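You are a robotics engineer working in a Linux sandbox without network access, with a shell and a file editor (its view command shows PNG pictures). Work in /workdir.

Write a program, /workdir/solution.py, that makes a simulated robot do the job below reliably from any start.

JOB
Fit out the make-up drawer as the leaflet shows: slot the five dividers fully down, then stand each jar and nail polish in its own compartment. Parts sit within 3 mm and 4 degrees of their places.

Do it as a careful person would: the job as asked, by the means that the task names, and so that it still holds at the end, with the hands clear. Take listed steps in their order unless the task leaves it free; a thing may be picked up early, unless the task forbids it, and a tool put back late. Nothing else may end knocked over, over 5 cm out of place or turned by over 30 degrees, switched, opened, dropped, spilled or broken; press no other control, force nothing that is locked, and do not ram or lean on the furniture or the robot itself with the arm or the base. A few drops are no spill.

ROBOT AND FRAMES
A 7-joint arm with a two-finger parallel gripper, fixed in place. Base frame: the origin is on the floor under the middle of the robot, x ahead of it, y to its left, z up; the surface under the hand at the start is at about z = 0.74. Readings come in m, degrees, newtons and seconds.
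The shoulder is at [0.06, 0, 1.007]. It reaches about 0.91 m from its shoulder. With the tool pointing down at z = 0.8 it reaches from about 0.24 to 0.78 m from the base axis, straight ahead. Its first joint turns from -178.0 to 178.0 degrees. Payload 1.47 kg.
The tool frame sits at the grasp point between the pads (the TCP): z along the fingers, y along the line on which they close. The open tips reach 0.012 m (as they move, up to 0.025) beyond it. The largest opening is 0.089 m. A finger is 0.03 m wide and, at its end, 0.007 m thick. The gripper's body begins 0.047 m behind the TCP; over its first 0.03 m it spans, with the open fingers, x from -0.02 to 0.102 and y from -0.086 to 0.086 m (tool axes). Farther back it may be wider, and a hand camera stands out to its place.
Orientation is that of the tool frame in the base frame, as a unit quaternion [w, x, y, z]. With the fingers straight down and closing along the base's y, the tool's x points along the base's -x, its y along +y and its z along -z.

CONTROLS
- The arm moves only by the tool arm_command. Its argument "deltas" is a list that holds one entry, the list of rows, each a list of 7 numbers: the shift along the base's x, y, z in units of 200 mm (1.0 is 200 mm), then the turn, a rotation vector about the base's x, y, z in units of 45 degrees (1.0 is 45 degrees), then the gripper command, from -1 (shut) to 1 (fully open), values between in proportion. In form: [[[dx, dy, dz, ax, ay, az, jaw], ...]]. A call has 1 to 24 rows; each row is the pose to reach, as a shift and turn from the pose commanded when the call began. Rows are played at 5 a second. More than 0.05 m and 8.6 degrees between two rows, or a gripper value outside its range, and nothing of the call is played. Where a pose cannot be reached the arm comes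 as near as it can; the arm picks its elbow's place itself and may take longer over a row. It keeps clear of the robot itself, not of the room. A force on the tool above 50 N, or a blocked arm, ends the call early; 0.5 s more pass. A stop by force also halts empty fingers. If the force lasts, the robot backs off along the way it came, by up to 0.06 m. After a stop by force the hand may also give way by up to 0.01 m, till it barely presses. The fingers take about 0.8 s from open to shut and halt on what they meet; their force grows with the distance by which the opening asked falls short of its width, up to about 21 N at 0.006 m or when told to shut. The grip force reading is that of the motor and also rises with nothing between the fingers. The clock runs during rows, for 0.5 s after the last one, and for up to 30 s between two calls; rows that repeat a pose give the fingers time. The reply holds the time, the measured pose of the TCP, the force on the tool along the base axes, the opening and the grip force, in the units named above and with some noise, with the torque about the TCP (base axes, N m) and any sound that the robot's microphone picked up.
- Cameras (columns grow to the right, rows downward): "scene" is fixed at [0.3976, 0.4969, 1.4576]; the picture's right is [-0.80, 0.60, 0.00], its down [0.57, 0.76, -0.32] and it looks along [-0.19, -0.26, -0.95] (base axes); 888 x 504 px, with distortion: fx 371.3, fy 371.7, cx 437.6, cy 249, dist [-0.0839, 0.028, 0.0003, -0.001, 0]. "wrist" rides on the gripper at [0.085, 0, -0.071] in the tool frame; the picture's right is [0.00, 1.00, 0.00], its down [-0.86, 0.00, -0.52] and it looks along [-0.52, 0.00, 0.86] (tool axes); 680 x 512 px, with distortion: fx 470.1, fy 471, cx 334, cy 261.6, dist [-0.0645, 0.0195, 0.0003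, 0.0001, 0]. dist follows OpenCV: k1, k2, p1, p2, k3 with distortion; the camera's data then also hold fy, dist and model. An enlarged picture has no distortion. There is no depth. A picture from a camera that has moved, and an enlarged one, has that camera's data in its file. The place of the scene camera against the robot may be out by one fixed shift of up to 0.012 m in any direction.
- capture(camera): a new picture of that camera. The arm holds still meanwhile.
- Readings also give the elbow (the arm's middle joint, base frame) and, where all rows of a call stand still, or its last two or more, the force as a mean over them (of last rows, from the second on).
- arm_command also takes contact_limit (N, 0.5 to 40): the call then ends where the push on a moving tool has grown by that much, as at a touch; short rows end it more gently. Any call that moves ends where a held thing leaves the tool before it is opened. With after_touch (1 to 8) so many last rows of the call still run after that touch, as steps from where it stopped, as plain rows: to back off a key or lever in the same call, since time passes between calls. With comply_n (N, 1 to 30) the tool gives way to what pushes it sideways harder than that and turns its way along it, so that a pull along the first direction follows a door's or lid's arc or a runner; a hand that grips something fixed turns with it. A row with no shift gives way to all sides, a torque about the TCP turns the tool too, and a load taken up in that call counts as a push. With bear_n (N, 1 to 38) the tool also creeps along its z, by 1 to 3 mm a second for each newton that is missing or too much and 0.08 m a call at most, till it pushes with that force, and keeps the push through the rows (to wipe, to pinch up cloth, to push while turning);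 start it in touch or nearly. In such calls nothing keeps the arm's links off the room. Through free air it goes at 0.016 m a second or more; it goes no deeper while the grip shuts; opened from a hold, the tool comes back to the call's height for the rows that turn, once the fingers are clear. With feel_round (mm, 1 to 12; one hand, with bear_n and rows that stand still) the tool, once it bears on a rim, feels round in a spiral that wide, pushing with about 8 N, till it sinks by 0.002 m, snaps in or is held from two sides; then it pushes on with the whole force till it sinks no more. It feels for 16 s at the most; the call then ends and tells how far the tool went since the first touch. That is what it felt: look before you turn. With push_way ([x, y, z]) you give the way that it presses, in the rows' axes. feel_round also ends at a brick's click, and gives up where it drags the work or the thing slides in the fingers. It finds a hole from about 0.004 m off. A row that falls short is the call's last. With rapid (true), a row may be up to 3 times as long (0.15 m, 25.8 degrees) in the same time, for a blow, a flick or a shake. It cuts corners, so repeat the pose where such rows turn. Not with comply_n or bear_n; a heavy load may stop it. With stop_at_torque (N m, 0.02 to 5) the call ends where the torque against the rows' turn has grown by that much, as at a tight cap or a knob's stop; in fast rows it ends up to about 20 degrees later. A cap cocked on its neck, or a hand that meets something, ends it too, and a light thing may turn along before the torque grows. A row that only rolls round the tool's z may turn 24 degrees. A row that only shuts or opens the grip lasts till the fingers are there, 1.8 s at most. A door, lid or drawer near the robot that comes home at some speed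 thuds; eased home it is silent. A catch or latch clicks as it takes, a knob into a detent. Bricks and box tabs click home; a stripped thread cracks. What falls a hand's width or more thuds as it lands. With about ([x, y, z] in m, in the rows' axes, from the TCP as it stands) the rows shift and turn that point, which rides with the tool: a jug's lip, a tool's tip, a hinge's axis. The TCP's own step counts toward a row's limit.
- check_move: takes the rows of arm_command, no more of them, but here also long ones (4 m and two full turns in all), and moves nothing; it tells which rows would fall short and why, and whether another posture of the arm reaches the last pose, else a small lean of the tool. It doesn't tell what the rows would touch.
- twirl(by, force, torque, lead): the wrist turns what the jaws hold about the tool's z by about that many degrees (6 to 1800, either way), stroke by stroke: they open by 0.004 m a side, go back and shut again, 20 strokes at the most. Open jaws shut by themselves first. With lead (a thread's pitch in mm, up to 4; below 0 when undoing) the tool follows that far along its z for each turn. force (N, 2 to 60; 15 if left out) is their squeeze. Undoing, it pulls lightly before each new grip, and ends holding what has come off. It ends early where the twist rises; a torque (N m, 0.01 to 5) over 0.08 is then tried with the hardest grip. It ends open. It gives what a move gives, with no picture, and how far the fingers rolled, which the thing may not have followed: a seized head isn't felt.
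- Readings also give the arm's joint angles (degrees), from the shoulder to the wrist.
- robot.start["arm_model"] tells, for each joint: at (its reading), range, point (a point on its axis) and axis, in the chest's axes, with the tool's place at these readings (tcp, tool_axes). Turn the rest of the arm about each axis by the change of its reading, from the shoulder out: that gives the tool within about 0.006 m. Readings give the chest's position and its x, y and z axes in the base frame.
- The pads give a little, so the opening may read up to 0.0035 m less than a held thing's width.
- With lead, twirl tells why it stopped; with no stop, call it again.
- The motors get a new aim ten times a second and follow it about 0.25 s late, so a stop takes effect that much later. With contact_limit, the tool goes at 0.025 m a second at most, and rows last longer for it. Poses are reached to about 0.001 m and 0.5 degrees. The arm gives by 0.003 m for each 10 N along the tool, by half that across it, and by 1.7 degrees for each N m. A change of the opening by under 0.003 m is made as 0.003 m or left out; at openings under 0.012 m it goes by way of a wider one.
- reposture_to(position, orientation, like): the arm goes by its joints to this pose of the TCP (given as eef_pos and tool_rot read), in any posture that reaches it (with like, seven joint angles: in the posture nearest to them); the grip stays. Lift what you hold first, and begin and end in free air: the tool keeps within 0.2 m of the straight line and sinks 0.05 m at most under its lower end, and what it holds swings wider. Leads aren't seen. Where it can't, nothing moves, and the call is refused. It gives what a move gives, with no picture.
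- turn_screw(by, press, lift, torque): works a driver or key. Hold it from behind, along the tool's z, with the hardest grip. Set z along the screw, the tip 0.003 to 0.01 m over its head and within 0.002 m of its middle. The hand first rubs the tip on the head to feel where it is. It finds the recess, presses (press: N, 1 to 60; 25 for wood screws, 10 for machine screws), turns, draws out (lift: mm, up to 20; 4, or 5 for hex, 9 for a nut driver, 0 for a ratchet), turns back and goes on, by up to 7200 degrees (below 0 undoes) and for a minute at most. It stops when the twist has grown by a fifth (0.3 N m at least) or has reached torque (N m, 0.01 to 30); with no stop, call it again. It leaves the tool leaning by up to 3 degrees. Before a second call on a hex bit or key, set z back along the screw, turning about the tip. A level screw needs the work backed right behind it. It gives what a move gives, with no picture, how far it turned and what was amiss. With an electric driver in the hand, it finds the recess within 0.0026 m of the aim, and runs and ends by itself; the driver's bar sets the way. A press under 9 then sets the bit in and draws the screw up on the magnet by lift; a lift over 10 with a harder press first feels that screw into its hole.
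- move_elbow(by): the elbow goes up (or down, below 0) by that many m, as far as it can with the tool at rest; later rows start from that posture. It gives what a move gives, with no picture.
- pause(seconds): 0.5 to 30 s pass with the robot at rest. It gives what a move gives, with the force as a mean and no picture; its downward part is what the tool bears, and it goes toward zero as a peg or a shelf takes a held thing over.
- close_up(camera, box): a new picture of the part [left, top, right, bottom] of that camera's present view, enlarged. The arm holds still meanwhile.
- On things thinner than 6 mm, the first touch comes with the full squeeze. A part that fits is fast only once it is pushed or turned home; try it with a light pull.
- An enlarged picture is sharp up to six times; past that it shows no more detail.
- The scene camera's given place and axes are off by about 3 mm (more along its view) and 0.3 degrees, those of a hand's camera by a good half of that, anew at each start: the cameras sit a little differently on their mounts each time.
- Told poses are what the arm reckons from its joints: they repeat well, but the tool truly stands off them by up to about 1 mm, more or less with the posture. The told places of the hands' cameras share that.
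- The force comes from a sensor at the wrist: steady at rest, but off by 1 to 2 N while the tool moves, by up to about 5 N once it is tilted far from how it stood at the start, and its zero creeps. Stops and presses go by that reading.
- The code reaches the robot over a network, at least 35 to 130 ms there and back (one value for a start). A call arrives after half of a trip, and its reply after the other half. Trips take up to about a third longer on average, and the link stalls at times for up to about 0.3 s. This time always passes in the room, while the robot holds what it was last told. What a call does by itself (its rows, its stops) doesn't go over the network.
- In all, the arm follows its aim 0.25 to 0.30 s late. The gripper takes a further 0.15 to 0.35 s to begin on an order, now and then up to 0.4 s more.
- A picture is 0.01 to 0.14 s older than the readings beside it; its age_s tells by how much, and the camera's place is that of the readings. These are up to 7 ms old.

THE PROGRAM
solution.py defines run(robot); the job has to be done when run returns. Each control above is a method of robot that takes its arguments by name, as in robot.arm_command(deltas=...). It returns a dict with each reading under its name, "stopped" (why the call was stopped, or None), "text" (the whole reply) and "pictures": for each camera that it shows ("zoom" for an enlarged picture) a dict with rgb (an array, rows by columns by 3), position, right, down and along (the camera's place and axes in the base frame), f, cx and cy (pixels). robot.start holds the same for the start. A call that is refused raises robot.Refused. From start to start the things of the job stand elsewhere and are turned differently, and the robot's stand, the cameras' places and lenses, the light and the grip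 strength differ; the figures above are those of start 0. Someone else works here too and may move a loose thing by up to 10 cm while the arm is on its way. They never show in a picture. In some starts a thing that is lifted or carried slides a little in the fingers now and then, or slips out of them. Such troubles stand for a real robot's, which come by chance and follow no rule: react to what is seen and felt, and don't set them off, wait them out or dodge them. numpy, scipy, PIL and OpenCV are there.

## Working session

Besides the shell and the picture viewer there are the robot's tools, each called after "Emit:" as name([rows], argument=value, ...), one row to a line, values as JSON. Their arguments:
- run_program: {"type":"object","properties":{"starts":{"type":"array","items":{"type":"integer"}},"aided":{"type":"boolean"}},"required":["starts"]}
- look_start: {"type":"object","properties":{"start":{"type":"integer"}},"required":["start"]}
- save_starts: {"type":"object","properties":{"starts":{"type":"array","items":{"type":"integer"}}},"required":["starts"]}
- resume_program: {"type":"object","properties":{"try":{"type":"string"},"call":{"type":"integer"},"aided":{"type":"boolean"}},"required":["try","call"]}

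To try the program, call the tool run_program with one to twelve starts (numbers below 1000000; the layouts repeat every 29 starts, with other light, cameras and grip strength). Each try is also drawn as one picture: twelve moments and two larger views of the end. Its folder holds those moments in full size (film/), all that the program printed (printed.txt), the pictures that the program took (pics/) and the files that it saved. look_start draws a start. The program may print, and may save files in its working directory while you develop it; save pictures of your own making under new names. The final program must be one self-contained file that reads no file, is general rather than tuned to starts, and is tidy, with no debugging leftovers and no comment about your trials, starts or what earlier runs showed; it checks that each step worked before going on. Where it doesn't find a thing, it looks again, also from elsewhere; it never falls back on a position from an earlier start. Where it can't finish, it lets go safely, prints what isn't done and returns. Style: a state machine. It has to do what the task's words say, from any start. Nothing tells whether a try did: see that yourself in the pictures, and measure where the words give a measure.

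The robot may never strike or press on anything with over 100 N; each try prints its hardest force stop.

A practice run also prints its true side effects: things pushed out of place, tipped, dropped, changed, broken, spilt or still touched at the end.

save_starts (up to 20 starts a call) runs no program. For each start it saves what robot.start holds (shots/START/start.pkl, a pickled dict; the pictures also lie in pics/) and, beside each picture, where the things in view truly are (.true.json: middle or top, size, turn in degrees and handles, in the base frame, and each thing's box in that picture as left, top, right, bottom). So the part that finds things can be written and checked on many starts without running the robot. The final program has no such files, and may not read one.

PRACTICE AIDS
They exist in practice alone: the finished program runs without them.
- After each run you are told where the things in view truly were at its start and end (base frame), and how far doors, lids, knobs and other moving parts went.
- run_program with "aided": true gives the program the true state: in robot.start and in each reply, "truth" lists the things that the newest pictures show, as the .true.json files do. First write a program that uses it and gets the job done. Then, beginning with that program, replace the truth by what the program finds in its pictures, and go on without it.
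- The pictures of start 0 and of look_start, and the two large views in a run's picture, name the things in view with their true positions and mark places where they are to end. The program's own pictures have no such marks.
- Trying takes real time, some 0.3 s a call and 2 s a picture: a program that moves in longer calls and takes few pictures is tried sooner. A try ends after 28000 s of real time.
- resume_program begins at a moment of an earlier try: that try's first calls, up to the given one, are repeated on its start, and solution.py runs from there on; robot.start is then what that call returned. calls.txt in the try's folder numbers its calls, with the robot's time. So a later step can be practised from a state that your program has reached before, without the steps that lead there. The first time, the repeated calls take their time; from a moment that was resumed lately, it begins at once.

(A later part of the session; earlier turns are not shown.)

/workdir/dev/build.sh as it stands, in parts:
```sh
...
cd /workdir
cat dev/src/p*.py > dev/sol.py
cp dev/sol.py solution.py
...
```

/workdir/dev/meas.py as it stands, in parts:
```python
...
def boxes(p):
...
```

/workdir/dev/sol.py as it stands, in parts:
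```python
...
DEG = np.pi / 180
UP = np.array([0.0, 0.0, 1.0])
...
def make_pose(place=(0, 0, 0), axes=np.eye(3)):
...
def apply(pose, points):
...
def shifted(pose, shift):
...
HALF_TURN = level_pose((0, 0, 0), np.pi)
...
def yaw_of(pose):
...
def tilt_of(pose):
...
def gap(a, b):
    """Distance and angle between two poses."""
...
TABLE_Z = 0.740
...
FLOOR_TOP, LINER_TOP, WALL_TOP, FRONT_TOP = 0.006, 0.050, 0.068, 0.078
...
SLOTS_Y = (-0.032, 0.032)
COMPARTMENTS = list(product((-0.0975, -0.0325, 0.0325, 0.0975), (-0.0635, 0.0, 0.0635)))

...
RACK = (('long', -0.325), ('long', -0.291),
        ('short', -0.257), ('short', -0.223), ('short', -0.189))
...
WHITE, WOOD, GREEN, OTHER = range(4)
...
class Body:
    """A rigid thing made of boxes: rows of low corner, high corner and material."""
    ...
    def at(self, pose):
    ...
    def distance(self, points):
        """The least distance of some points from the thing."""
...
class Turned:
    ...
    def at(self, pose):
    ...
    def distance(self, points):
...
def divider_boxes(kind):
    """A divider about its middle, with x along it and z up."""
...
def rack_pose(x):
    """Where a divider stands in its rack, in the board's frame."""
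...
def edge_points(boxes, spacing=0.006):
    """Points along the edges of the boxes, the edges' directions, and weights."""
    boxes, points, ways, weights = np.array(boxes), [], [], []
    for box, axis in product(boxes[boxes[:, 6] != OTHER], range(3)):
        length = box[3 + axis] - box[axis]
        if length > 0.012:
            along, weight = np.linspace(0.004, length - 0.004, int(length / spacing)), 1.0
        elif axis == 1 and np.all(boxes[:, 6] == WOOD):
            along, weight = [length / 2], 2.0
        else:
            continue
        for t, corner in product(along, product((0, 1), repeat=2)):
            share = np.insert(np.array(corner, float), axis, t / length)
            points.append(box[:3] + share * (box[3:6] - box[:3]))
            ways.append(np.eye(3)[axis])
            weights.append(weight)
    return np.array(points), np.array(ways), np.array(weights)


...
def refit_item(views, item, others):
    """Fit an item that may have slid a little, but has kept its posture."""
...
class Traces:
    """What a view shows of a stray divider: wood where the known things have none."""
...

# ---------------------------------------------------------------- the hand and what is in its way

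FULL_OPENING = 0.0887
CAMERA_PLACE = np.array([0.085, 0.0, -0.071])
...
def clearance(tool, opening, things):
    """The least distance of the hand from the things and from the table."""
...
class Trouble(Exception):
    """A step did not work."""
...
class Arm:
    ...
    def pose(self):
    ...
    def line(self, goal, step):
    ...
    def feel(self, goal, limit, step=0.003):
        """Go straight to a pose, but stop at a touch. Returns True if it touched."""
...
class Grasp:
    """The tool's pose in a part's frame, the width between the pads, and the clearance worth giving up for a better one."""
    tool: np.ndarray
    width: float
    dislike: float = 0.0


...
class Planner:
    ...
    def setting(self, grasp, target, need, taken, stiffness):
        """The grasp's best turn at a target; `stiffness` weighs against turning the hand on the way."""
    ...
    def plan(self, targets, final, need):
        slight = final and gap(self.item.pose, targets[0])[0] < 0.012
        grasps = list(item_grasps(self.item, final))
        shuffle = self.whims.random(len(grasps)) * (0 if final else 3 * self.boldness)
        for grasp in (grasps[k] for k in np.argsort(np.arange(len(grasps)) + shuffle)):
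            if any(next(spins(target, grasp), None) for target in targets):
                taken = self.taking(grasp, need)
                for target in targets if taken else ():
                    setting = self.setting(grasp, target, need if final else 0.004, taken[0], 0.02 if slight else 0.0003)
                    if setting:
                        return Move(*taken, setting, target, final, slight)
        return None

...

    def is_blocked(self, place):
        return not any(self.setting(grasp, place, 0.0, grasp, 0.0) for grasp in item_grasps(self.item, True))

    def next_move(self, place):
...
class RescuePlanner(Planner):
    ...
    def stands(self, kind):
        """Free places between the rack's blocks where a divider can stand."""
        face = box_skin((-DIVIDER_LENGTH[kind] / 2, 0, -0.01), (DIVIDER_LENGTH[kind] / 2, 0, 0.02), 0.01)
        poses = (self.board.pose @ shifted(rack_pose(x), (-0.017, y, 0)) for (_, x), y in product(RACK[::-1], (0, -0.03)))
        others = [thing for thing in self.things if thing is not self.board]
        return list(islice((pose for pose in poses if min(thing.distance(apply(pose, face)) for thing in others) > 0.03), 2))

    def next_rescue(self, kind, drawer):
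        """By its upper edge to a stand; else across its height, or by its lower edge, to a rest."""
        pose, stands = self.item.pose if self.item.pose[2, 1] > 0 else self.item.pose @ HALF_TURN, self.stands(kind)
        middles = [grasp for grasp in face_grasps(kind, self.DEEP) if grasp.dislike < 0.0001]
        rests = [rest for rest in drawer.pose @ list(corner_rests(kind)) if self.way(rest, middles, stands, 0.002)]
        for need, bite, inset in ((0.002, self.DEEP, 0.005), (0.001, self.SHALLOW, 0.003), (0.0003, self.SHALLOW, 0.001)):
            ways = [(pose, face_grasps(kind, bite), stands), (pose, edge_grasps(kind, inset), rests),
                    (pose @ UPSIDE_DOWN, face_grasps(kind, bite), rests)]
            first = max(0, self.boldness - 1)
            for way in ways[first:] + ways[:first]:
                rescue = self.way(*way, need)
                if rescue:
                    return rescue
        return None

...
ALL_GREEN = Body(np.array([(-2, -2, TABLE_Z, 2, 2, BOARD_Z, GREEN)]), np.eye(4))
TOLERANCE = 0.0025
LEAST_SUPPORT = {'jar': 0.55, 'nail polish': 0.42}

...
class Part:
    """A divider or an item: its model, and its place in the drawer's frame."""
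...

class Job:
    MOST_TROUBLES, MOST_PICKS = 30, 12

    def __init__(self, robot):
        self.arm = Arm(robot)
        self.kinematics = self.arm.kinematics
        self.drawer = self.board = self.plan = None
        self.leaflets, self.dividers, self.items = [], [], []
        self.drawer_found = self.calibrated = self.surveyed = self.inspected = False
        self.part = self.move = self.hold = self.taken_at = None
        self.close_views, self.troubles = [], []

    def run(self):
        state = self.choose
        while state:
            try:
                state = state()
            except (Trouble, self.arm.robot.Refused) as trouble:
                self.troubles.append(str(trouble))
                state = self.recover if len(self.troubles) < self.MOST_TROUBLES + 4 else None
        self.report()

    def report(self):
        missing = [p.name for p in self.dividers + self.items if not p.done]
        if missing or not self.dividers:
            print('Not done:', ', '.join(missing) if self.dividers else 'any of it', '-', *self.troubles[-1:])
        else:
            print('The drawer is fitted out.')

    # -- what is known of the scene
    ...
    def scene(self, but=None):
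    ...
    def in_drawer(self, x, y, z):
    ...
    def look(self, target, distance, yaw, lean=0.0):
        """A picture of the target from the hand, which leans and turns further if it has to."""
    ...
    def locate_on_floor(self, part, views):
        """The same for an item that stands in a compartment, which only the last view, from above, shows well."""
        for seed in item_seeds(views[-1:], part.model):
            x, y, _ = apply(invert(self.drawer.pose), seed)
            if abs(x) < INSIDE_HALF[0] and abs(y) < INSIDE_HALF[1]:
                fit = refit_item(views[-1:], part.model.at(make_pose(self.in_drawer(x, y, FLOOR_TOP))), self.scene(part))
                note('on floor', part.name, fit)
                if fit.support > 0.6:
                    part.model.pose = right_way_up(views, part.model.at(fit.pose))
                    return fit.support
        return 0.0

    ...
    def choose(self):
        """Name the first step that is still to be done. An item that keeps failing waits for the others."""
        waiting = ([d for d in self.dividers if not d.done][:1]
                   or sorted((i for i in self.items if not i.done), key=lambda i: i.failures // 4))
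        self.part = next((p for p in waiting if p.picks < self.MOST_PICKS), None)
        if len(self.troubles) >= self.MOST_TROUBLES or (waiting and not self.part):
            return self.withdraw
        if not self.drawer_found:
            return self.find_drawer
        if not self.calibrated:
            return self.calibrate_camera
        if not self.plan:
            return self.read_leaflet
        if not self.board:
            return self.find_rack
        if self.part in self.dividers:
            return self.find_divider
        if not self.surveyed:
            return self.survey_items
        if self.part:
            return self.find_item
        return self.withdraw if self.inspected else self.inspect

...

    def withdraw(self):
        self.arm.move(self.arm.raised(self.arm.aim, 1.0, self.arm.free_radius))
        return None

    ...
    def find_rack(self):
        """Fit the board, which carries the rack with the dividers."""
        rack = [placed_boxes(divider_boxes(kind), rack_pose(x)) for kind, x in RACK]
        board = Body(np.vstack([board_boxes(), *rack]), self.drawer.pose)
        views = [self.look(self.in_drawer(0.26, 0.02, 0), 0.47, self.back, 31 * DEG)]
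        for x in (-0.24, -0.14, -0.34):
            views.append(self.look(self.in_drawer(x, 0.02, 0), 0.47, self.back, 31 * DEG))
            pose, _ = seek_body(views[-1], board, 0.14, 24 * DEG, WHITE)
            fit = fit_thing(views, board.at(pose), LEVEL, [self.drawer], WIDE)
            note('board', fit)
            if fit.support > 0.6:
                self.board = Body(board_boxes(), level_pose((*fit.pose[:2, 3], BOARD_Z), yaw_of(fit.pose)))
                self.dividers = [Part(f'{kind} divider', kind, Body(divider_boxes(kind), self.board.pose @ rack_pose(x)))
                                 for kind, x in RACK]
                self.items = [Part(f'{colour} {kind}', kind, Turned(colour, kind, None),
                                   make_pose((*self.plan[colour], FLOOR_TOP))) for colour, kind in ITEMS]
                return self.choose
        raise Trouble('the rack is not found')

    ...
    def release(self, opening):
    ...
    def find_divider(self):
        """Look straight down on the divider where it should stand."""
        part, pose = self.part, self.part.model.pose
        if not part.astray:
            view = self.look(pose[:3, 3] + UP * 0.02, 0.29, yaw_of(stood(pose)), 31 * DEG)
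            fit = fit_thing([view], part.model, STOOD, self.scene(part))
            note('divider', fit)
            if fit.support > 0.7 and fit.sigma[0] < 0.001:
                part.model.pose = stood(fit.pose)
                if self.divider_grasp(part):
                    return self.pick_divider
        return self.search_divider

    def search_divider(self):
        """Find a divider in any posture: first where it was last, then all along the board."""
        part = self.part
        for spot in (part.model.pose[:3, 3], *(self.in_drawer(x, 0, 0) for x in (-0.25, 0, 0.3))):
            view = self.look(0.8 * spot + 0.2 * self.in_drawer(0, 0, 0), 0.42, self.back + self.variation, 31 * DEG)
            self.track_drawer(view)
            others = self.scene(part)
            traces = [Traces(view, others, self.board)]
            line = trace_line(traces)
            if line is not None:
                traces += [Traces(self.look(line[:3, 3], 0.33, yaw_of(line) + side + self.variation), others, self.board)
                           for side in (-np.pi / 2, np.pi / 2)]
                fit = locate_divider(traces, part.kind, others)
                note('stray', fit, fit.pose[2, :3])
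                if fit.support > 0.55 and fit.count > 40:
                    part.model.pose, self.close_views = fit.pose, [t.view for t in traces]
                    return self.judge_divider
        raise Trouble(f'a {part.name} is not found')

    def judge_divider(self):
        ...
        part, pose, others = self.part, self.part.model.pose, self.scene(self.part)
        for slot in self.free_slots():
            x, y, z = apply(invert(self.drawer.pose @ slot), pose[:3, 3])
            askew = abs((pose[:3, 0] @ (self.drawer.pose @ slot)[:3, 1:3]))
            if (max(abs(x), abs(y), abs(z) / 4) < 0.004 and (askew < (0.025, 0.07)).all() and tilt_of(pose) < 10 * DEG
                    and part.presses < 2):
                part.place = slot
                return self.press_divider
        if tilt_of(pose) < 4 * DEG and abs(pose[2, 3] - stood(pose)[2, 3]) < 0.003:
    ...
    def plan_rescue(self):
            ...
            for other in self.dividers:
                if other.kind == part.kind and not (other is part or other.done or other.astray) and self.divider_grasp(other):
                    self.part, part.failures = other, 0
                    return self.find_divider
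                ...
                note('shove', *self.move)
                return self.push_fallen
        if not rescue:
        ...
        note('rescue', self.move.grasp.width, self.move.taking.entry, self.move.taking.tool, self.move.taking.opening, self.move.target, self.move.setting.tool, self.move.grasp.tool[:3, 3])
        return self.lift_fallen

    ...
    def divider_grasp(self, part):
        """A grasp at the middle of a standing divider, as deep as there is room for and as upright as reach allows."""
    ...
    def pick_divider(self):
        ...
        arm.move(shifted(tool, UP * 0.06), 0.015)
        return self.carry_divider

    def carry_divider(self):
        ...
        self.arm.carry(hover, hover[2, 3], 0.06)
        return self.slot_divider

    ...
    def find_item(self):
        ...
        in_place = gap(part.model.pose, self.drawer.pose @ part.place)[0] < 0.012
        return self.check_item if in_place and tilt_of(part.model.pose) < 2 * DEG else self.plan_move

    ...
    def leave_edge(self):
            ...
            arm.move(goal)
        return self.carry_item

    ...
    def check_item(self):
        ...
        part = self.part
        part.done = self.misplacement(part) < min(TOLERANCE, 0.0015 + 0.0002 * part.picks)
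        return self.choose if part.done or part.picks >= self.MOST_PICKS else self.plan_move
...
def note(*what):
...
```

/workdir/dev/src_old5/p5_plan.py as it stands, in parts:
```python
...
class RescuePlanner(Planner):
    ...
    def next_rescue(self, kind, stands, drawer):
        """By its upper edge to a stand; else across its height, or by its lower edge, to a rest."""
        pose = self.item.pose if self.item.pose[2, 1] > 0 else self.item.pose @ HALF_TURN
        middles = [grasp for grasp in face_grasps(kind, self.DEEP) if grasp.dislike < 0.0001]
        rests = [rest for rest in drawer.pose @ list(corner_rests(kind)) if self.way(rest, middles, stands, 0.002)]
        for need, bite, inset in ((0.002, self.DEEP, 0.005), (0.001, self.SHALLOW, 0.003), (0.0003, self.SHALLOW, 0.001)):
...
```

```bash
cd /workdir; ls runs/031_start1 | head -20; cat runs/031_start1/printed.txt; tail -3 runs/031_start1/calls.txt | cut -c1-200; ls runs/031_start1/film; grep -rl "truly" runs/031_start1 | head; grep -n "note(" dev/src/*.py | grep -v "^[^:]*:[0-9]*: *note(" ; awk 'length>120 {print FILENAME":"FNR": "length}' dev/src/*.py; python3 -m pyflakes --version; python3 -m pycodestyle --version
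```

```text
calls.pkl
calls.txt
film
film.png
log.txt
pics
printed.txt
solution.py
The drawer is fitted out.
793 1274.2 s arm_command
794 1274.3 s capture
795 1276.3 s arm_command
00_0s.png
01_43s.png
02_80s.png
03_130s.png
04_204s.png
05_314s.png
06_436s.png
07_599s.png
08_745s.png
09_918s.png
10_1075s.png
11_1276s.png
dev/src/p7_job.py:640:def note(*what):
dev/src/p5_plan.py:7: 124
dev/src/p5_plan.py:139: 121
dev/src/p5_plan.py:292: 122
dev/src/p5_plan.py:294: 125
dev/src/p5_plan.py:301: 122
dev/src/p7_job.py:141: 121
dev/src/p7_job.py:275: 121
dev/src/p7_job.py:348: 121
dev/src/p7_job.py:380: 127
dev/src/p7_job.py:390: 189
dev/src/p7_job.py:557: 238
python3.13: No module named pyflakes
python3.13: No module named pycodestyle
```

```bash
cd /workdir; cat > /tmp/ed.py <<'E'
def sub(f,a,b):
    p='dev/src/'+f; s=open(p).read(); assert s.count(a)==1,(f,a,s.count(a)); open(p,'w').write(s.replace(a,b))
sub('p1_base.py','(-0.0635, 0.0, 0.0635)','(-0.064, 0.0, 0.064)')
sub('p2_vision.py','''    """Points along the edges of the boxes, the edges' directions, and weights."""
''','''    """Points along the edges of the boxes, the edges' directions, and weights.

    Wood inside the drawer counts less: it lies in the shade, and dividers have play in their slots."""
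''')
sub('p2_vision.py','''            along, weight = np.linspace(0.004, length - 0.004, int(length / spacing)), 1.0
''','''            along = np.linspace(0.004, length - 0.004, int(length / spacing))
            weight = 0.25 if box[6] == WOOD and WHITE in boxes[:, 6] else 1.0
''')
sub('p4_arm.py','''
# ---------------------------------------------------------------- the hand and what''','''

# ---------------------------------------------------------------- the hand and what''')
sub('p5_plan.py','''    """The tool's pose in a part's frame, the width between the pads, and the clearance worth giving up for a better one."""''',
'''    """The tool's pose in a part's frame, the width between the pads, and a penalty in units of clearance."""''')
sub('p5_plan.py','''        slight = final and gap(self.item.pose, targets[0])[0] < 0.012
''','''        """A move to one of the targets that leaves the hand the clearance `need`, or None."""
        slight = final and gap(self.item.pose, targets[0])[0] < 0.012
        need_there, stiffness = need if final else 0.004, 0.02 if slight else 0.0003
''')
sub('p5_plan.py','''self.setting(grasp, target, need if final else 0.004, taken[0], 0.02 if slight else 0.0003)''','''self.setting(grasp, target, need_there, taken[0], stiffness)''')
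sub('p5_plan.py','''        poses = (self.board.pose @ shifted(rack_pose(x), (-0.017, y, 0)) for (_, x), y in product(RACK[::-1], (0, -0.03)))
        others = [thing for thing in self.things if thing is not self.board]
        return list(islice((pose for pose in poses if min(thing.distance(apply(pose, face)) for thing in others) > 0.03), 2))
''','''        poses = [self.board.pose @ shifted(rack_pose(x), (-0.017, y, 0))
                 for (_, x), y in product(RACK[::-1], (0, -0.03))]
        others = [thing for thing in self.things if thing is not self.board]
        return [pose for pose in poses if min(thing.distance(apply(pose, face)) for thing in others) > 0.03][:2]
''')
sub('p5_plan.py','''        pose, stands = self.item.pose if self.item.pose[2, 1] > 0 else self.item.pose @ HALF_TURN, self.stands(kind)
''','''        pose = self.item.pose if self.item.pose[2, 1] > 0 else self.item.pose @ HALF_TURN
        stands = self.stands(kind)
''')
sub('p5_plan.py','''        for need, bite, inset in ((0.002, self.DEEP, 0.005), (0.001, self.SHALLOW, 0.003), (0.0003, self.SHALLOW, 0.001)):
''','''        for need, bite, inset in ((0.002, self.DEEP, 0.005), (0.001, self.SHALLOW, 0.003),
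                                  (0.0003, self.SHALLOW, 0.001)):
''')
sub('p5_plan.py','''    def is_blocked(self, place):
''','''    def is_blocked(self, place):
        """Whether other things leave the hand no room to set the item in its place."""
''')
sub('p7_job.py','TOLERANCE = 0.0025\n','TOLERANCE = 0.0022  # the 3 mm that are allowed, less the error of measuring\n')
sub('p7_job.py','min(TOLERANCE, 0.0015 + 0.0002 * part.picks)','min(TOLERANCE, 0.0012 + 0.0002 * part.picks)')
sub('p7_job.py','''class Job:
    MOST_TROUBLES, MOST_PICKS = 30, 12
''','''class Job:
    """The state machine. A state is a method that returns the next one, or raises Trouble.

    scene:     find_drawer, calibrate_camera, read_leaflet, find_rack
    dividers:  find_divider, pick_divider, carry_divider, slot_divider, press_divider
    fallen:    search_divider, judge_divider, plan_rescue, push_fallen, lift_fallen, set_fallen
    items:     survey_items, search_item, find_item, plan_move, pick_item, leave_edge,
               carry_item, set_item, check_item, inspect
    between:   choose, recover, give_up, withdraw
    """
    MOST_TROUBLES, MOST_PICKS = 30, 12
''')
sub('p7_job.py','''            except (Trouble, self.arm.robot.Refused) as trouble:
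                self.troubles.append(str(trouble))
                state = self.recover if len(self.troubles) < self.MOST_TROUBLES + 4 else None
''','''            except (Trouble, self.arm.robot.Refused, ValueError, cv2.error) as trouble:
                self.troubles.append(str(trouble))
                spare = self.MOST_TROUBLES + 4 - len(self.troubles)
                state = self.recover if spare > 0 else self.give_up if spare == 0 else None
''')
sub('p7_job.py','''        missing = [p.name for p in self.dividers + self.items if not p.done]
        if missing or not self.dividers:
            print('Not done:', ', '.join(missing) if self.dividers else 'any of it', '-', *self.troubles[-1:])
        else:
            print('The drawer is fitted out.')
''','''        missing = [p.name for p in self.dividers + self.items if not p.done] if self.dividers else ['all parts']
        if not missing:
            print('The drawer is fitted out.')
            return
        print('Not in place:', ', '.join(missing))
        if self.troubles:
            print('Last trouble:', self.troubles[-1])
''')
sub('p7_job.py','''                fit = refit_item(views[-1:], part.model.at(make_pose(self.in_drawer(x, y, FLOOR_TOP))), self.scene(part))
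''','''                standing = part.model.at(make_pose(self.in_drawer(x, y, FLOOR_TOP)))
                fit = refit_item(views[-1:], standing, self.scene(part))
''')
sub('p7_job.py','''    def withdraw(self):
''','''    def give_up(self):
        """Even recovering fails: lower what is held until it bears, right where the hand is."""
        arm = self.arm
        if self.hold is not None and arm.holding:
            arm.feel(shifted(arm.aim, UP * (TABLE_Z - arm.aim[2, 3])), 5)
            self.release(arm.opening + 0.010)
        return self.withdraw

    def withdraw(self):
        """Take the hand clear of everything. The machine ends here."""
''')
sub('p7_job.py','''                self.dividers = [Part(f'{kind} divider', kind, Body(divider_boxes(kind), self.board.pose @ rack_pose(x)))
                                 for kind, x in RACK]
''','''                self.dividers = [
                    Part(f'{kind} divider', kind, Body(divider_boxes(kind), self.board.pose @ rack_pose(x)))
                    for kind, x in RACK]
''')
sub('p7_job.py','''                traces += [Traces(self.look(line[:3, 3], 0.33, yaw_of(line) + side + self.variation), others, self.board)
                           for side in (-np.pi / 2, np.pi / 2)]
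''','''                for side in (-np.pi / 2, np.pi / 2):
                    view = self.look(line[:3, 3], 0.33, yaw_of(line) + side + self.variation)
                    traces.append(Traces(view, others, self.board))
''')
sub('p7_job.py','''            askew = abs((pose[:3, 0] @ (self.drawer.pose @ slot)[:3, 1:3]))
            if (max(abs(x), abs(y), abs(z) / 4) < 0.004 and (askew < (0.025, 0.07)).all() and tilt_of(pose) < 10 * DEG
                    and part.presses < 2):
''','''            askew = abs(pose[:3, 0] @ (self.drawer.pose @ slot)[:3, 1:3])
            if (max(abs(x), abs(y), abs(z) / 4) < 0.004 and (askew < (0.025, 0.07)).all()
                    and tilt_of(pose) < 10 * DEG and part.presses < 2):
''')
sub('p7_job.py','''                if other.kind == part.kind and not (other is part or other.done or other.astray) and self.divider_grasp(other):
''','''                waits = other.kind == part.kind and not (other is part or other.done or other.astray)
                if waits and self.divider_grasp(other):
''')
for name,doc in (
 ('read_leaflet','Read which colour goes where, and note the leaflet beside it as an obstacle.'),
 ('push_fallen','Push a fallen divider along, to where the fingers have room round it.'),
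 ('lift_fallen','Take a fallen divider as planned.'),
 ('pick_divider','A last look from just above, then grip it and lift it out of the rack.'),
 ('carry_divider','Bring it over the next free slot, whichever way round is easier for the wrist.'),
 ('slot_divider','Feel it down to the floor and let go; if it seems to stand high, it is pressed.'),
 ('survey_items','Find all jars and nail polishes, so that the hand can keep clear of them.'),
 ('plan_move','Choose a grasp, and where the item goes with it.'),
 ('carry_item','Bring it over its target.'),
 ('free_slots','The slots for the present kind of divider that are still empty.'),
 ):
    sub('p7_job.py','    def %s(self):\n'%name,'    def %s(self):\n        """%s"""\n'%(name,doc))
E
python3 /tmp/ed.py; cat > dev/final.sh <<'E'
#!/bin/bash
# join the parts and strip the logging
cd /workdir
cat dev/src/p*.py > dev/sol.py
python3 - <<'P'
import re
s=open('dev/sol.py').read()
s=s.replace('def note(*what):\n    pass\n\n\n','')
s=re.sub(r'^ +note\(.*\)\n','',s,flags=re.M)
assert 'note(' not in s
open('solution.py','w').write(s)
P
python3 -m py_compile solution.py
E
chmod +x dev/final.sh; dev/final.sh; wc -l solution.py; awk 'length>120 {print FNR": "length}' solution.py; python3 - <<'E'
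import ast,re,collections
s=open('/workdir/solution.py').read(); t=ast.parse(s)
names=collections.Counter(re.findall(r'[A-Za-z_]\w*',s))
for n in ast.walk(t):
    if isinstance(n,(ast.FunctionDef,ast.ClassDef)) and names[n.name]<2: print('unused def',n.name)
    if isinstance(n,ast.FunctionDef):
        st={x.id for x in ast.walk(n) if isinstance(x,ast.Name) and isinstance(x.ctx,ast.Store)}|{a.arg for a in n.args.args}
        ld={x.id for x in ast.walk(n) if isinstance(x,ast.Name) and isinstance(x.ctx,ast.Load)}
        if st-ld-{'_','self'}: print(n.name,st-ld-{'_','self'})
for n in ast.walk(t):
    if isinstance(n,ast.Name) and isinstance(n.ctx,ast.Store) and names[n.id]<2: print('unused',n.id)
    if isinstance(n,ast.Attribute) and isinstance(n.ctx,ast.Store) and names[n.attr]<2: print('unused attr',n.attr)
    if isinstance(n,ast.alias) and names[n.asname or n.name]<2: print('unused import',n.name)
E
```

```text
2274 solution.py
```

Emit:
run_program(starts=[400,401,402,403,404,405,406,407,408,409,410,411])

```text
start 400: the program ran to its end; ended at 950 s after 629 calls; force stops 0; side effects: none; picture: runs/032_start400/film.png
truly, at the start (base frame, m): make-up drawer middle [0.184, 0.538, 0.788], turned -46.0 degrees; long divider middle [-0.049, 0.765, 0.769], turned 44.0 degrees; long divider middle [-0.025, 0.741, 0.769], turned 44.0 degrees; short divider middle [-0.001, 0.716, 0.769], turned 44.0 degrees; short divider middle [0.022, 0.692, 0.769], turned 44.0 degrees; short divider middle [0.046, 0.667, 0.769], turned 44.0 degrees; pink jar middle [0.459, 0.43, 0.777], turned -89.0 degrees; blue jar middle [0.289, 0.221, 0.777], turned 70.0 degrees; yellow jar middle [0.39, 0.26, 0.777], turned -98.0 degrees; red nail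 polish middle [0.468, 0.561, 0.757], turned -42.0 degrees; purple nail polish middle [0.323, 0.412, 0.779], turned 149.0 degrees; teal nail polish middle [0.304, 0.319, 0.779], turned 109.0 degrees; green work board middle [0.177, 0.531, 0.751], turned -46.0 degrees
truly, at the end (base frame, m): make-up drawer middle [0.184, 0.538, 0.788], turned -46.0 degrees; long divider middle [0.17, 0.525, 0.775], turned 134.0 degrees; long divider middle [0.216, 0.569, 0.775], turned 134.0 degrees; short divider middle [0.148, 0.594, 0.775], turned 44.0 degrees; short divider middle [0.193, 0.546, 0.775], turned 44.0 degrees; short divider middle [0.238, 0.499, 0.775], turned 44.0 degrees; pink jar middle [0.171, 0.661, 0.783], turned -44.0 degrees; blue jar middle [0.216, 0.615, 0.783], turned 100.0 degrees; yellow jar middle [0.307, 0.52, 0.783], turned -144.0 degrees; red nail polish middle [0.079, 0.572, 0.785], turned -105.0 degrees; purple nail polish middle [0.216, 0.523, 0.785], turned 88.0 degrees; teal nail polish middle [0.214, 0.432, 0.785], turned 93.0 degrees; green work board middle [0.177, 0.531, 0.751], turned -46.0 degrees; drawer leaflet middle [0.371, 0.811, 0.873], turned -50.0 degrees
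The drawer is fitted out.

start 401: the program ran to its end; ended at 870 s after 572 calls; force stops 0; side effects: none; picture: runs/032_start401/film.png
truly, at the start (base frame, m): make-up drawer middle [0.255, 0.467, 0.788], turned -45.0 degrees; long divider middle [0.018, 0.689, 0.769], turned 45.0 degrees; long divider middle [0.042, 0.665, 0.769], turned 45.0 degrees; short divider middle [0.066, 0.641, 0.769], turned 45.0 degrees; short divider middle [0.09, 0.617, 0.769], turned 45.0 degrees; short divider middle [0.114, 0.593, 0.769], turned 45.0 degrees; pink jar middle [0.494, 0.228, 0.777], turned 5.0 degrees; blue jar middle [0.421, 0.149, 0.777], turned -45.0 degrees; yellow jar middle [0.379, 0.077, 0.774], turned -10.0 degrees; red nail polish middle [0.358, 0.208, 0.779], turned 155.0 degrees; purple nail polish middle [0.462, 0.494, 0.779], turned 148.0 degrees; teal nail polish middle [0.402, 0.549, 0.779], turned -168.0 degrees; green work board middle [0.247, 0.46, 0.751], turned -45.0 degrees; purple t-shirt middle [-0.091, 0.839, 0.773], its own corners (two of the hem, then the upper outer ends) [[-0.035, 0.814, 0.741], [-0.104, 0.816, 0.741], [-0.158, 0.921, 0.744], [-0.085, 0.885, 0.741]], the middle of its top edge [-0.078, 0.869, 0.802], 18% lying open
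truly, at the end (base frame, m): make-up drawer middle [0.255, 0.467, 0.788], turned -45.0 degrees; long divider middle [0.241, 0.453, 0.775], turned 135.0 degrees; long divider middle [0.286, 0.498, 0.775], turned 135.0 degrees; short divider middle [0.218, 0.522, 0.775], turned 45.0 degrees; short divider middle [0.263, 0.475, 0.775], turned 45.0 degrees; short divider middle [0.309, 0.43, 0.775], turned 45.0 degrees; pink jar middle [0.24, 0.591, 0.783], turned 66.0 degrees; blue jar middle [0.286, 0.545, 0.783], turned 0.0 degrees; yellow jar middle [0.378, 0.452, 0.783], turned 15.0 degrees; red nail polish middle [0.15, 0.499, 0.785], turned 170.0 degrees; purple nail polish middle [0.286, 0.452, 0.785], turned 148.0 degrees; teal nail polish middle [0.287, 0.362, 0.785], turned 176.0 degrees; green work board middle [0.247, 0.46, 0.751], turned -45.0 degrees
The drawer is fitted out.

start 402: the program ran to its end; ended at 839 s after 571 calls; force stops 0; side effects: none; picture: runs/032_start402/film.png
truly, at the start (base frame, m): make-up drawer middle [0.216, 0.506, 0.788], turned -42.0 degrees; long divider middle [-0.03, 0.718, 0.769], turned 48.0 degrees; long divider middle [-0.005, 0.695, 0.769], turned 48.0 degrees; short divider middle [0.02, 0.672, 0.769], turned 48.0 degrees; short divider middle [0.045, 0.649, 0.769], turned 48.0 degrees; short divider middle [0.07, 0.626, 0.769], turned 48.0 degrees; pink jar middle [0.455, 0.304, 0.777], turned 27.0 degrees; blue jar middle [0.401, 0.205, 0.777], turned 79.0 degrees; yellow jar middle [0.309, 0.18, 0.777], turned -52.0 degrees; red nail polish middle [0.401, 0.394, 0.779], turned 41.0 degrees; purple nail polish middle [0.37, 0.581, 0.779], turned -178.0 degrees; teal nail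 polish middle [0.29, 0.307, 0.779], turned 35.0 degrees; green work board middle [0.21, 0.498, 0.751], turned -42.0 degrees; drawer leaflet middle [0.427, 0.747, 0.873], turned -51.0 degrees
truly, at the end (base frame, m): make-up drawer middle [0.216, 0.506, 0.788], turned -42.0 degrees; long divider middle [0.203, 0.492, 0.775], turned 138.0 degrees; long divider middle [0.246, 0.539, 0.775], turned 138.0 degrees; short divider middle [0.177, 0.559, 0.775], turned 48.0 degrees; short divider middle [0.225, 0.515, 0.775], turned 48.0 degrees; short divider middle [0.273, 0.471, 0.775], turned 48.0 degrees; pink jar middle [0.196, 0.629, 0.783], turned 75.0 degrees; blue jar middle [0.244, 0.584, 0.783], turned 126.0 degrees; yellow jar middle [0.34, 0.498, 0.783], turned -79.0 degrees; red nail polish middle [0.11, 0.534, 0.785], turned 40.0 degrees; purple nail polish middle [0.249, 0.492, 0.785], turned 169.0 degrees; teal nail polish middle [0.253, 0.403, 0.785], turned -23.0 degrees; green work board middle [0.21, 0.499, 0.751], turned -42.0 degrees; drawer leaflet middle [0.427, 0.747, 0.873], turned -51.0 degrees
The drawer is fitted out.

start 403: the program ran to its end; ended at 867 s after 579 calls; force stops 0; side effects: none; picture: runs/032_start403/film.png
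truly, at the start (base frame, m): make-up drawer middle [0.336, 0.458, 0.788], turned -44.0 degrees; long divider middle [0.096, 0.677, 0.769], turned 46.0 degrees; long divider middle [0.12, 0.653, 0.769], turned 46.0 degrees; short divider middle [0.145, 0.629, 0.769], turned 46.0 degrees; short divider middle [0.169, 0.606, 0.769], turned 46.0 degrees; short divider middle [0.193, 0.582, 0.769], turned 46.0 degrees; pink jar middle [0.379, 0.214, 0.777], turned 70.0 degrees; blue jar middle [0.452, 0.145, 0.777], turned -125.0 degrees; yellow jar middle [0.542, 0.232, 0.777], turned -44.0 degrees; red nail polish middle [0.529, 0.348, 0.779], turned 2.0 degrees; purple nail polish middle [0.622, 0.409, 0.779], turned -18.0 degrees; teal nail polish middle [0.428, 0.271, 0.779], turned 171.0 degrees; purple t-shirt middle [0.015, 0.803, 0.773], its own corners (two of the hem, then the upper outer ends) [[0.071, 0.779, 0.741], [0.002, 0.781, 0.741], [-0.052, 0.886, 0.744], [0.021, 0.849, 0.741]], the middle of its top edge [0.028, 0.833, 0.802], 18% lying open; green work board middle [0.329, 0.451, 0.751], turned -44.0 degrees
truly, at the end (base frame, m): make-up drawer middle [0.337, 0.458, 0.788], turned -44.0 degrees; long divider middle [0.323, 0.444, 0.775], turned 136.0 degrees; long divider middle [0.367, 0.49, 0.775], turned 136.0 degrees; short divider middle [0.299, 0.512, 0.775], turned 46.0 degrees; short divider middle [0.345, 0.467, 0.775], turned 46.0 degrees; short divider middle [0.392, 0.422, 0.775], turned 46.0 degrees; pink jar middle [0.32, 0.581, 0.783], turned 131.0 degrees; blue jar middle [0.367, 0.535, 0.783], turned -64.0 degrees; yellow jar middle [0.461, 0.446, 0.783], turned -72.0 degrees; red nail polish middle [0.231, 0.488, 0.785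], turned 18.0 degrees; purple nail polish middle [0.368, 0.445, 0.785], turned -2.0 degrees; teal nail polish middle [0.371, 0.354, 0.785], turned -158.0 degrees; green work board middle [0.33, 0.451, 0.751], turned -44.0 degrees; purple t-shirt middle [0.015, 0.803, 0.773], its own corners (two of the hem, then the upper outer ends) [[0.071, 0.779, 0.741], [0.002, 0.781, 0.741], [-0.052, 0.886, 0.744], [0.021, 0.849, 0.741]], the middle of its top edge [0.028, 0.833, 0.802], 18% lying open
The drawer is fitted out.

start 404: the program ran to its end; ended at 838 s after 568 calls; force stops 0; side effects: none; picture: runs/032_start404/film.png
truly, at the start (base frame, m): make-up drawer middle [0.227, 0.491, 0.788], turned -45.0 degrees; long divider middle [-0.01, 0.714, 0.769], turned 45.0 degrees; long divider middle [0.014, 0.69, 0.769], turned 45.0 degrees; short divider middle [0.038, 0.666, 0.769], turned 45.0 degrees; short divider middle [0.062, 0.642, 0.769], turned 45.0 degrees; short divider middle [0.086, 0.618, 0.769], turned 45.0 degrees; pink jar middle [0.554, 0.368, 0.777], turned 146.0 degrees; blue jar middle [0.332, 0.133, 0.777], turned -21.0 degrees; yellow jar middle [0.152, 0.327, 0.777], turned 73.0 degrees; red nail polish middle [0.436, 0.522, 0.779], turned 144.0 degrees; purple nail polish middle [0.443, 0.439, 0.779], turned -133.0 degrees; teal nail polish middle [0.337, 0.234, 0.779], turned 26.0 degrees; green work board middle [0.22, 0.484, 0.751], turned -45.0 degrees
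truly, at the end (base frame, m): make-up drawer middle [0.227, 0.491, 0.788], turned -45.0 degrees; long divider middle [0.213, 0.477, 0.775], turned 135.0 degrees; long divider middle [0.258, 0.523, 0.775], turned 135.0 degrees; short divider middle [0.19, 0.546, 0.775], turned 45.0 degrees; short divider middle [0.236, 0.5, 0.775], turned 45.0 degrees; short divider middle [0.282, 0.454, 0.775], turned 45.0 degrees; pink jar middle [0.212, 0.614, 0.783], turned -155.0 degrees; blue jar middle [0.259, 0.568, 0.783], turned 20.0 degrees; yellow jar middle [0.35, 0.476, 0.783], turned -2.0 degrees; red nail polish middle [0.122, 0.524, 0.785], turned 130.0 degrees; purple nail polish middle [0.259, 0.476, 0.785], turned -133.0 degrees; teal nail polish middle [0.259, 0.386, 0.785], turned 25.0 degrees; green work board middle [0.22, 0.484, 0.751], turned -45.0 degrees
The drawer is fitted out.

start 405: the program ran to its end; ended at 1207 s after 750 calls; force stops 0; side effects: none; picture: runs/032_start405/film.png
truly, at the start (base frame, m): make-up drawer middle [0.238, 0.486, 0.788], turned -46.0 degrees; long divider middle [0.005, 0.713, 0.769], turned 44.0 degrees; long divider middle [0.028, 0.689, 0.769], turned 44.0 degrees; short divider middle [0.052, 0.664, 0.769], turned 44.0 degrees; short divider middle [0.075, 0.64, 0.769], turned 44.0 degrees; short divider middle [0.099, 0.615, 0.769], turned 44.0 degrees; pink jar middle [0.327, 0.13, 0.777], turned -60.0 degrees; blue jar middle [0.176, 0.289, 0.777], turned -144.0 degrees; yellow jar middle [0.525, 0.203, 0.764], turned -143.0 degrees; red nail polish middle [0.43, 0.395, 0.779], turned -70.0 degrees; purple nail polish middle [0.466, 0.487, 0.779], turned -180.0 degrees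; teal nail polish middle [0.319, 0.265, 0.779], turned -46.0 degrees; folded teal t-shirt middle [0.631, 0.09, 0.771], turned -44.0 degrees; folded teal t-shirt middle [0.634, 0.099, 0.75], turned -46.0 degrees; green work board middle [0.23, 0.479, 0.751], turned -46.0 degrees; chest leaflet middle [0.841, 0.402, 0.873], turned -45.0 degrees
truly, at the end (base frame, m): make-up drawer middle [0.238, 0.486, 0.788], turned -46.0 degrees; long divider middle [0.224, 0.473, 0.775], turned 134.0 degrees; long divider middle [0.27, 0.517, 0.775], turned 134.0 degrees; short divider middle [0.202, 0.542, 0.775], turned 44.0 degrees; short divider middle [0.247, 0.494, 0.775], turned 44.0 degrees; short divider middle [0.292, 0.448, 0.775], turned 44.0 degrees; pink jar middle [0.226, 0.609, 0.783], turned -1.0 degrees; blue jar middle [0.272, 0.563, 0.783], turned -145.0 degrees; yellow jar middle [0.36, 0.47, 0.783], turned -6.0 degrees; red nail polish middle [0.133, 0.521, 0.785], turned -36.0 degrees; purple nail polish middle [0.269, 0.471, 0.785], turned 178.0 degrees; teal nail polish middle [0.268, 0.38, 0.785], turned -47.0 degrees; green work board middle [0.23, 0.479, 0.751], turned -46.0 degrees; drawer leaflet middle [0.454, 0.725, 0.873], turned -46.0 degrees
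The drawer is fitted out.

start 406: the program ran to its end; ended at 1152 s after 740 calls; force stops 0; side effects: none; picture: runs/032_start406/film.png
truly, at the start (base frame, m): make-up drawer middle [0.214, 0.509, 0.788], turned -47.0 degrees; long divider middle [-0.016, 0.74, 0.769], turned 43.0 degrees; long divider middle [0.008, 0.715, 0.769], turned 43.0 degrees; short divider middle [0.031, 0.69, 0.769], turned 43.0 degrees; short divider middle [0.054, 0.665, 0.769], turned 43.0 degrees; short divider middle [0.077, 0.64, 0.769], turned 43.0 degrees; pink jar middle [0.479, 0.303, 0.777], turned 40.0 degrees; blue jar middle [0.154, 0.311, 0.777], turned -79.0 degrees; yellow jar middle [0.296, 0.149, 0.777], turned 49.0 degrees; red nail polish middle [0.391, 0.39, 0.779], turned 173.0 degrees; purple nail polish middle [0.566, 0.465, 0.758], turned -48.0 degrees; teal nail polish middle [0.341, 0.311, 0.779], turned 175.0 degrees; green work board middle [0.207, 0.502, 0.751], turned -47.0 degrees
truly, at the end (base frame, m): make-up drawer middle [0.214, 0.509, 0.788], turned -47.0 degrees; long divider middle [0.2, 0.496, 0.775], turned 133.0 degrees; long divider middle [0.247, 0.54, 0.775], turned 133.0 degrees; short divider middle [0.179, 0.565, 0.775], turned 43.0 degrees; short divider middle [0.223, 0.518, 0.775], turned 43.0 degrees; short divider middle [0.268, 0.47, 0.775], turned 43.0 degrees; pink jar middle [0.202, 0.634, 0.783], turned 99.0 degrees; blue jar middle [0.248, 0.585, 0.783], turned -81.0 degrees; yellow jar middle [0.337, 0.49, 0.783], turned 47.0 degrees; red nail polish middle [0.111, 0.546, 0.785], turned 171.0 degrees; purple nail polish middle [0.245, 0.494, 0.785], turned -154.0 degrees; teal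 nail polish middle [0.242, 0.403, 0.785], turned 173.0 degrees; green work board middle [0.207, 0.502, 0.751], turned -47.0 degrees; drawer leaflet middle [0.433, 0.746, 0.873], turned -37.0 degrees
The drawer is fitted out.

start 407: the program ran to its end; ended at 859 s after 569 calls; force stops 0; side effects: none; picture: runs/032_start407/film.png
truly, at the start (base frame, m): make-up drawer middle [0.286, 0.518, 0.788], turned -46.0 degrees; long divider middle [0.053, 0.744, 0.769], turned 44.0 degrees; long divider middle [0.077, 0.72, 0.769], turned 44.0 degrees; short divider middle [0.1, 0.696, 0.769], turned 44.0 degrees; short divider middle [0.124, 0.671, 0.769], turned 44.0 degrees; short divider middle [0.148, 0.647, 0.769], turned 44.0 degrees; pink jar middle [0.602, 0.424, 0.777], turned 3.0 degrees; blue jar middle [0.395, 0.139, 0.777], turned -164.0 degrees; yellow jar middle [0.277, 0.279, 0.777], turned -171.0 degrees; red nail polish middle [0.546, 0.473, 0.779], turned 121.0 degrees; purple nail polish middle [0.448, 0.379, 0.779], turned 117.0 degrees; teal nail polish middle [0.368, 0.248, 0.779], turned -113.0 degrees; green work board middle [0.279, 0.511, 0.751], turned -46.0 degrees
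truly, at the end (base frame, m): make-up drawer middle [0.286, 0.518, 0.788], turned -46.0 degrees; long divider middle [0.272, 0.504, 0.775], turned 134.0 degrees; long divider middle [0.318, 0.549, 0.775], turned 134.0 degrees; short divider middle [0.25, 0.573, 0.775], turned 44.0 degrees; short divider middle [0.295, 0.526, 0.775], turned 44.0 degrees; short divider middle [0.341, 0.479, 0.775], turned 44.0 degrees; pink jar middle [0.274, 0.641, 0.783], turned 48.0 degrees; blue jar middle [0.32, 0.594, 0.783], turned -105.0 degrees; yellow jar middle [0.41, 0.501, 0.783], turned 144.0 degrees; red nail polish middle [0.181, 0.553, 0.785], turned 120.0 degrees; purple nail polish middle [0.317, 0.503, 0.785], turned 116.0 degrees; teal nail polish middle [0.317, 0.411, 0.785], turned -113.0 degrees; green work board middle [0.279, 0.511, 0.751], turned -46.0 degrees
The drawer is fitted out.

start 408: the program ran to its end; ended at 822 s after 557 calls; force stops 0; side effects: none; picture: runs/032_start408/film.png
truly, at the start (base frame, m): make-up drawer middle [0.292, 0.442, 0.788], turned -45.0 degrees; long divider middle [0.056, 0.665, 0.769], turned 45.0 degrees; long divider middle [0.08, 0.641, 0.769], turned 45.0 degrees; short divider middle [0.104, 0.617, 0.769], turned 45.0 degrees; short divider middle [0.128, 0.593, 0.769], turned 45.0 degrees; short divider middle [0.151, 0.569, 0.769], turned 45.0 degrees; pink jar middle [0.604, 0.308, 0.777], turned 31.0 degrees; blue jar middle [0.381, 0.091, 0.777], turned -50.0 degrees; yellow jar middle [0.481, 0.252, 0.777], turned -135.0 degrees; red nail polish middle [0.472, 0.355, 0.779], turned 62.0 degrees; purple nail polish middle [0.521, 0.441, 0.779], turned -144.0 degrees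; teal nail polish middle [0.364, 0.178, 0.779], turned -140.0 degrees; folded teal t-shirt middle [0.666, 0.054, 0.771], turned -44.0 degrees; green work board middle [0.285, 0.435, 0.751], turned -45.0 degrees; folded teal t-shirt middle [0.669, 0.064, 0.75], turned -46.0 degrees
truly, at the end (base frame, m): make-up drawer middle [0.292, 0.442, 0.788], turned -45.0 degrees; long divider middle [0.278, 0.428, 0.775], turned 135.0 degrees; long divider middle [0.323, 0.473, 0.775], turned 135.0 degrees; short divider middle [0.254, 0.497, 0.775], turned 45.0 degrees; short divider middle [0.3, 0.45, 0.775], turned 45.0 degrees; short divider middle [0.346, 0.404, 0.775], turned 45.0 degrees; pink jar middle [0.278, 0.566, 0.783], turned 90.0 degrees; blue jar middle [0.323, 0.52, 0.783], turned 10.0 degrees; yellow jar middle [0.415, 0.428, 0.783], turned -166.0 degrees; red nail polish middle [0.187, 0.475, 0.785], turned 107.0 degrees; purple nail polish middle [0.323, 0.428, 0.785], turned -144.0 degrees; teal nail polish middle [0.323, 0.336, 0.785], turned -125.0 degrees; green work board middle [0.285, 0.435, 0.751], turned -45.0 degrees; drawer leaflet middle [0.515, 0.671, 0.873], turned -40.0 degrees
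The drawer is fitted out.

start 409: the program ran to its end; ended at 1256 s after 770 calls; force stops 0; side effects: none; picture: runs/032_start409/film.png
truly, at the start (base frame, m): make-up drawer middle [0.29, 0.431, 0.788], turned -45.0 degrees; long divider middle [0.053, 0.654, 0.769], turned 45.0 degrees; long divider middle [0.077, 0.63, 0.769], turned 45.0 degrees; short divider middle [0.101, 0.606, 0.769], turned 45.0 degrees; short divider middle [0.125, 0.582, 0.769], turned 45.0 degrees; short divider middle [0.149, 0.558, 0.769], turned 45.0 degrees; pink jar middle [0.512, 0.173, 0.777], turned -64.0 degrees; blue jar middle [0.421, 0.09, 0.777], turned 103.0 degrees; yellow jar middle [0.653, 0.281, 0.774], turned 113.0 degrees; red nail polish middle [0.467, 0.279, 0.779], turned 9.0 degrees; purple nail polish middle [0.548, 0.479, 0.757], turned -47.0 degrees; teal nail polish middle [0.339, 0.199, 0.779], turned -118.0 degrees; green work board middle [0.283, 0.424, 0.751], turned -45.0 degrees
truly, at the end (base frame, m): make-up drawer middle [0.29, 0.432, 0.788], turned -45.0 degrees; long divider middle [0.276, 0.418, 0.775], turned 135.0 degrees; long divider middle [0.321, 0.463, 0.775], turned 135.0 degrees; short divider middle [0.253, 0.486, 0.775], turned 45.0 degrees; short divider middle [0.299, 0.441, 0.775], turned 45.0 degrees; short divider middle [0.345, 0.394, 0.775], turned 45.0 degrees; pink jar middle [0.275, 0.555, 0.783], turned -144.0 degrees; blue jar middle [0.322, 0.509, 0.783], turned 163.0 degrees; yellow jar middle [0.414, 0.418, 0.783], turned 146.0 degrees; red nail polish middle [0.185, 0.464, 0.785], turned 80.0 degrees; purple nail polish middle [0.323, 0.417, 0.785], turned -149.0 degrees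; teal nail polish middle [0.323, 0.327, 0.785], turned -102.0 degrees; green work board middle [0.283, 0.424, 0.751], turned -45.0 degrees
The drawer is fitted out.

start 410: the program ran to its end; ended at 825 s after 553 calls; force stops 0; side effects: none; picture: runs/032_start410/film.png
truly, at the start (base frame, m): make-up drawer middle [0.344, 0.436, 0.788], turned -43.0 degrees; long divider middle [0.101, 0.652, 0.769], turned 47.0 degrees; long divider middle [0.125, 0.629, 0.769], turned 47.0 degrees; short divider middle [0.15, 0.606, 0.769], turned 47.0 degrees; short divider middle [0.175, 0.582, 0.769], turned 47.0 degrees; short divider middle [0.199, 0.559, 0.769], turned 47.0 degrees; pink jar middle [0.67, 0.28, 0.777], turned -130.0 degrees; blue jar middle [0.448, 0.097, 0.777], turned 127.0 degrees; yellow jar middle [0.531, 0.204, 0.777], turned 62.0 degrees; red nail polish middle [0.482, 0.258, 0.779], turned 75.0 degrees; purple nail polish middle [0.534, 0.478, 0.779], turned 131.0 degrees; teal nail polish middle [0.565, 0.351, 0.779], turned -11.0 degrees; green work board middle [0.337, 0.429, 0.751], turned -43.0 degrees; drawer leaflet middle [0.538, 0.699, 0.873], turned -48.0 degrees
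truly, at the end (base frame, m): make-up drawer middle [0.344, 0.436, 0.788], turned -43.0 degrees; long divider middle [0.33, 0.422, 0.775], turned 137.0 degrees; long divider middle [0.374, 0.469, 0.775], turned 137.0 degrees; short divider middle [0.305, 0.49, 0.775], turned 47.0 degrees; short divider middle [0.352, 0.445, 0.775], turned 47.0 degrees; short divider middle [0.399, 0.401, 0.775], turned 47.0 degrees; pink jar middle [0.325, 0.56, 0.783], turned -68.0 degrees; blue jar middle [0.373, 0.515, 0.783], turned -171.0 degrees; yellow jar middle [0.467, 0.426, 0.783], turned 3.0 degrees; red nail polish middle [0.237, 0.465, 0.785], turned 92.0 degrees; purple nail polish middle [0.375, 0.423, 0.785], turned 133.0 degrees; teal nail polish middle [0.379, 0.332, 0.785], turned 6.0 degrees; green work board middle [0.337, 0.429, 0.751], turned -43.0 degrees; drawer leaflet middle [0.538, 0.699, 0.873], turned -48.0 degrees
The drawer is fitted out.

start 411: the program ran to its end; ended at 935 s after 626 calls; force stops 0; side effects: none; picture: runs/032_start411/film.png
truly, at the start (base frame, m): make-up drawer middle [0.305, 0.439, 0.788], turned -44.0 degrees; long divider middle [0.064, 0.657, 0.769], turned 46.0 degrees; long divider middle [0.088, 0.634, 0.769], turned 46.0 degrees; short divider middle [0.113, 0.61, 0.769], turned 46.0 degrees; short divider middle [0.137, 0.587, 0.769], turned 46.0 degrees; short divider middle [0.162, 0.563, 0.769], turned 46.0 degrees; pink jar middle [0.628, 0.275, 0.777], turned -155.0 degrees; blue jar middle [0.397, 0.063, 0.773], turned 38.0 degrees; yellow jar middle [0.474, 0.21, 0.777], turned 135.0 degrees; red nail polish middle [0.45, 0.51, 0.779], turned -45.0 degrees; purple nail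 polish middle [0.49, 0.286, 0.779], turned 134.0 degrees; teal nail polish middle [0.444, 0.315, 0.779], turned 58.0 degrees; green work board middle [0.298, 0.432, 0.751], turned -44.0 degrees
truly, at the end (base frame, m): make-up drawer middle [0.305, 0.439, 0.788], turned -44.0 degrees; long divider middle [0.291, 0.425, 0.775], turned 136.0 degrees; long divider middle [0.335, 0.472, 0.775], turned 136.0 degrees; short divider middle [0.267, 0.494, 0.775], turned 46.0 degrees; short divider middle [0.313, 0.448, 0.775], turned 46.0 degrees; short divider middle [0.36, 0.403, 0.775], turned 46.0 degrees; pink jar middle [0.287, 0.563, 0.783], turned -94.0 degrees; blue jar middle [0.335, 0.518, 0.783], turned 64.0 degrees; yellow jar middle [0.429, 0.428, 0.783], turned 114.0 degrees; red nail polish middle [0.199, 0.471, 0.785], turned -43.0 degrees; purple nail polish middle [0.337, 0.426, 0.785], turned 150.0 degrees; teal nail polish middle [0.339, 0.336, 0.785], turned 120.0 degrees; green work board middle [0.298, 0.432, 0.751], turned -44.0 degrees
The drawer is fitted out.
```

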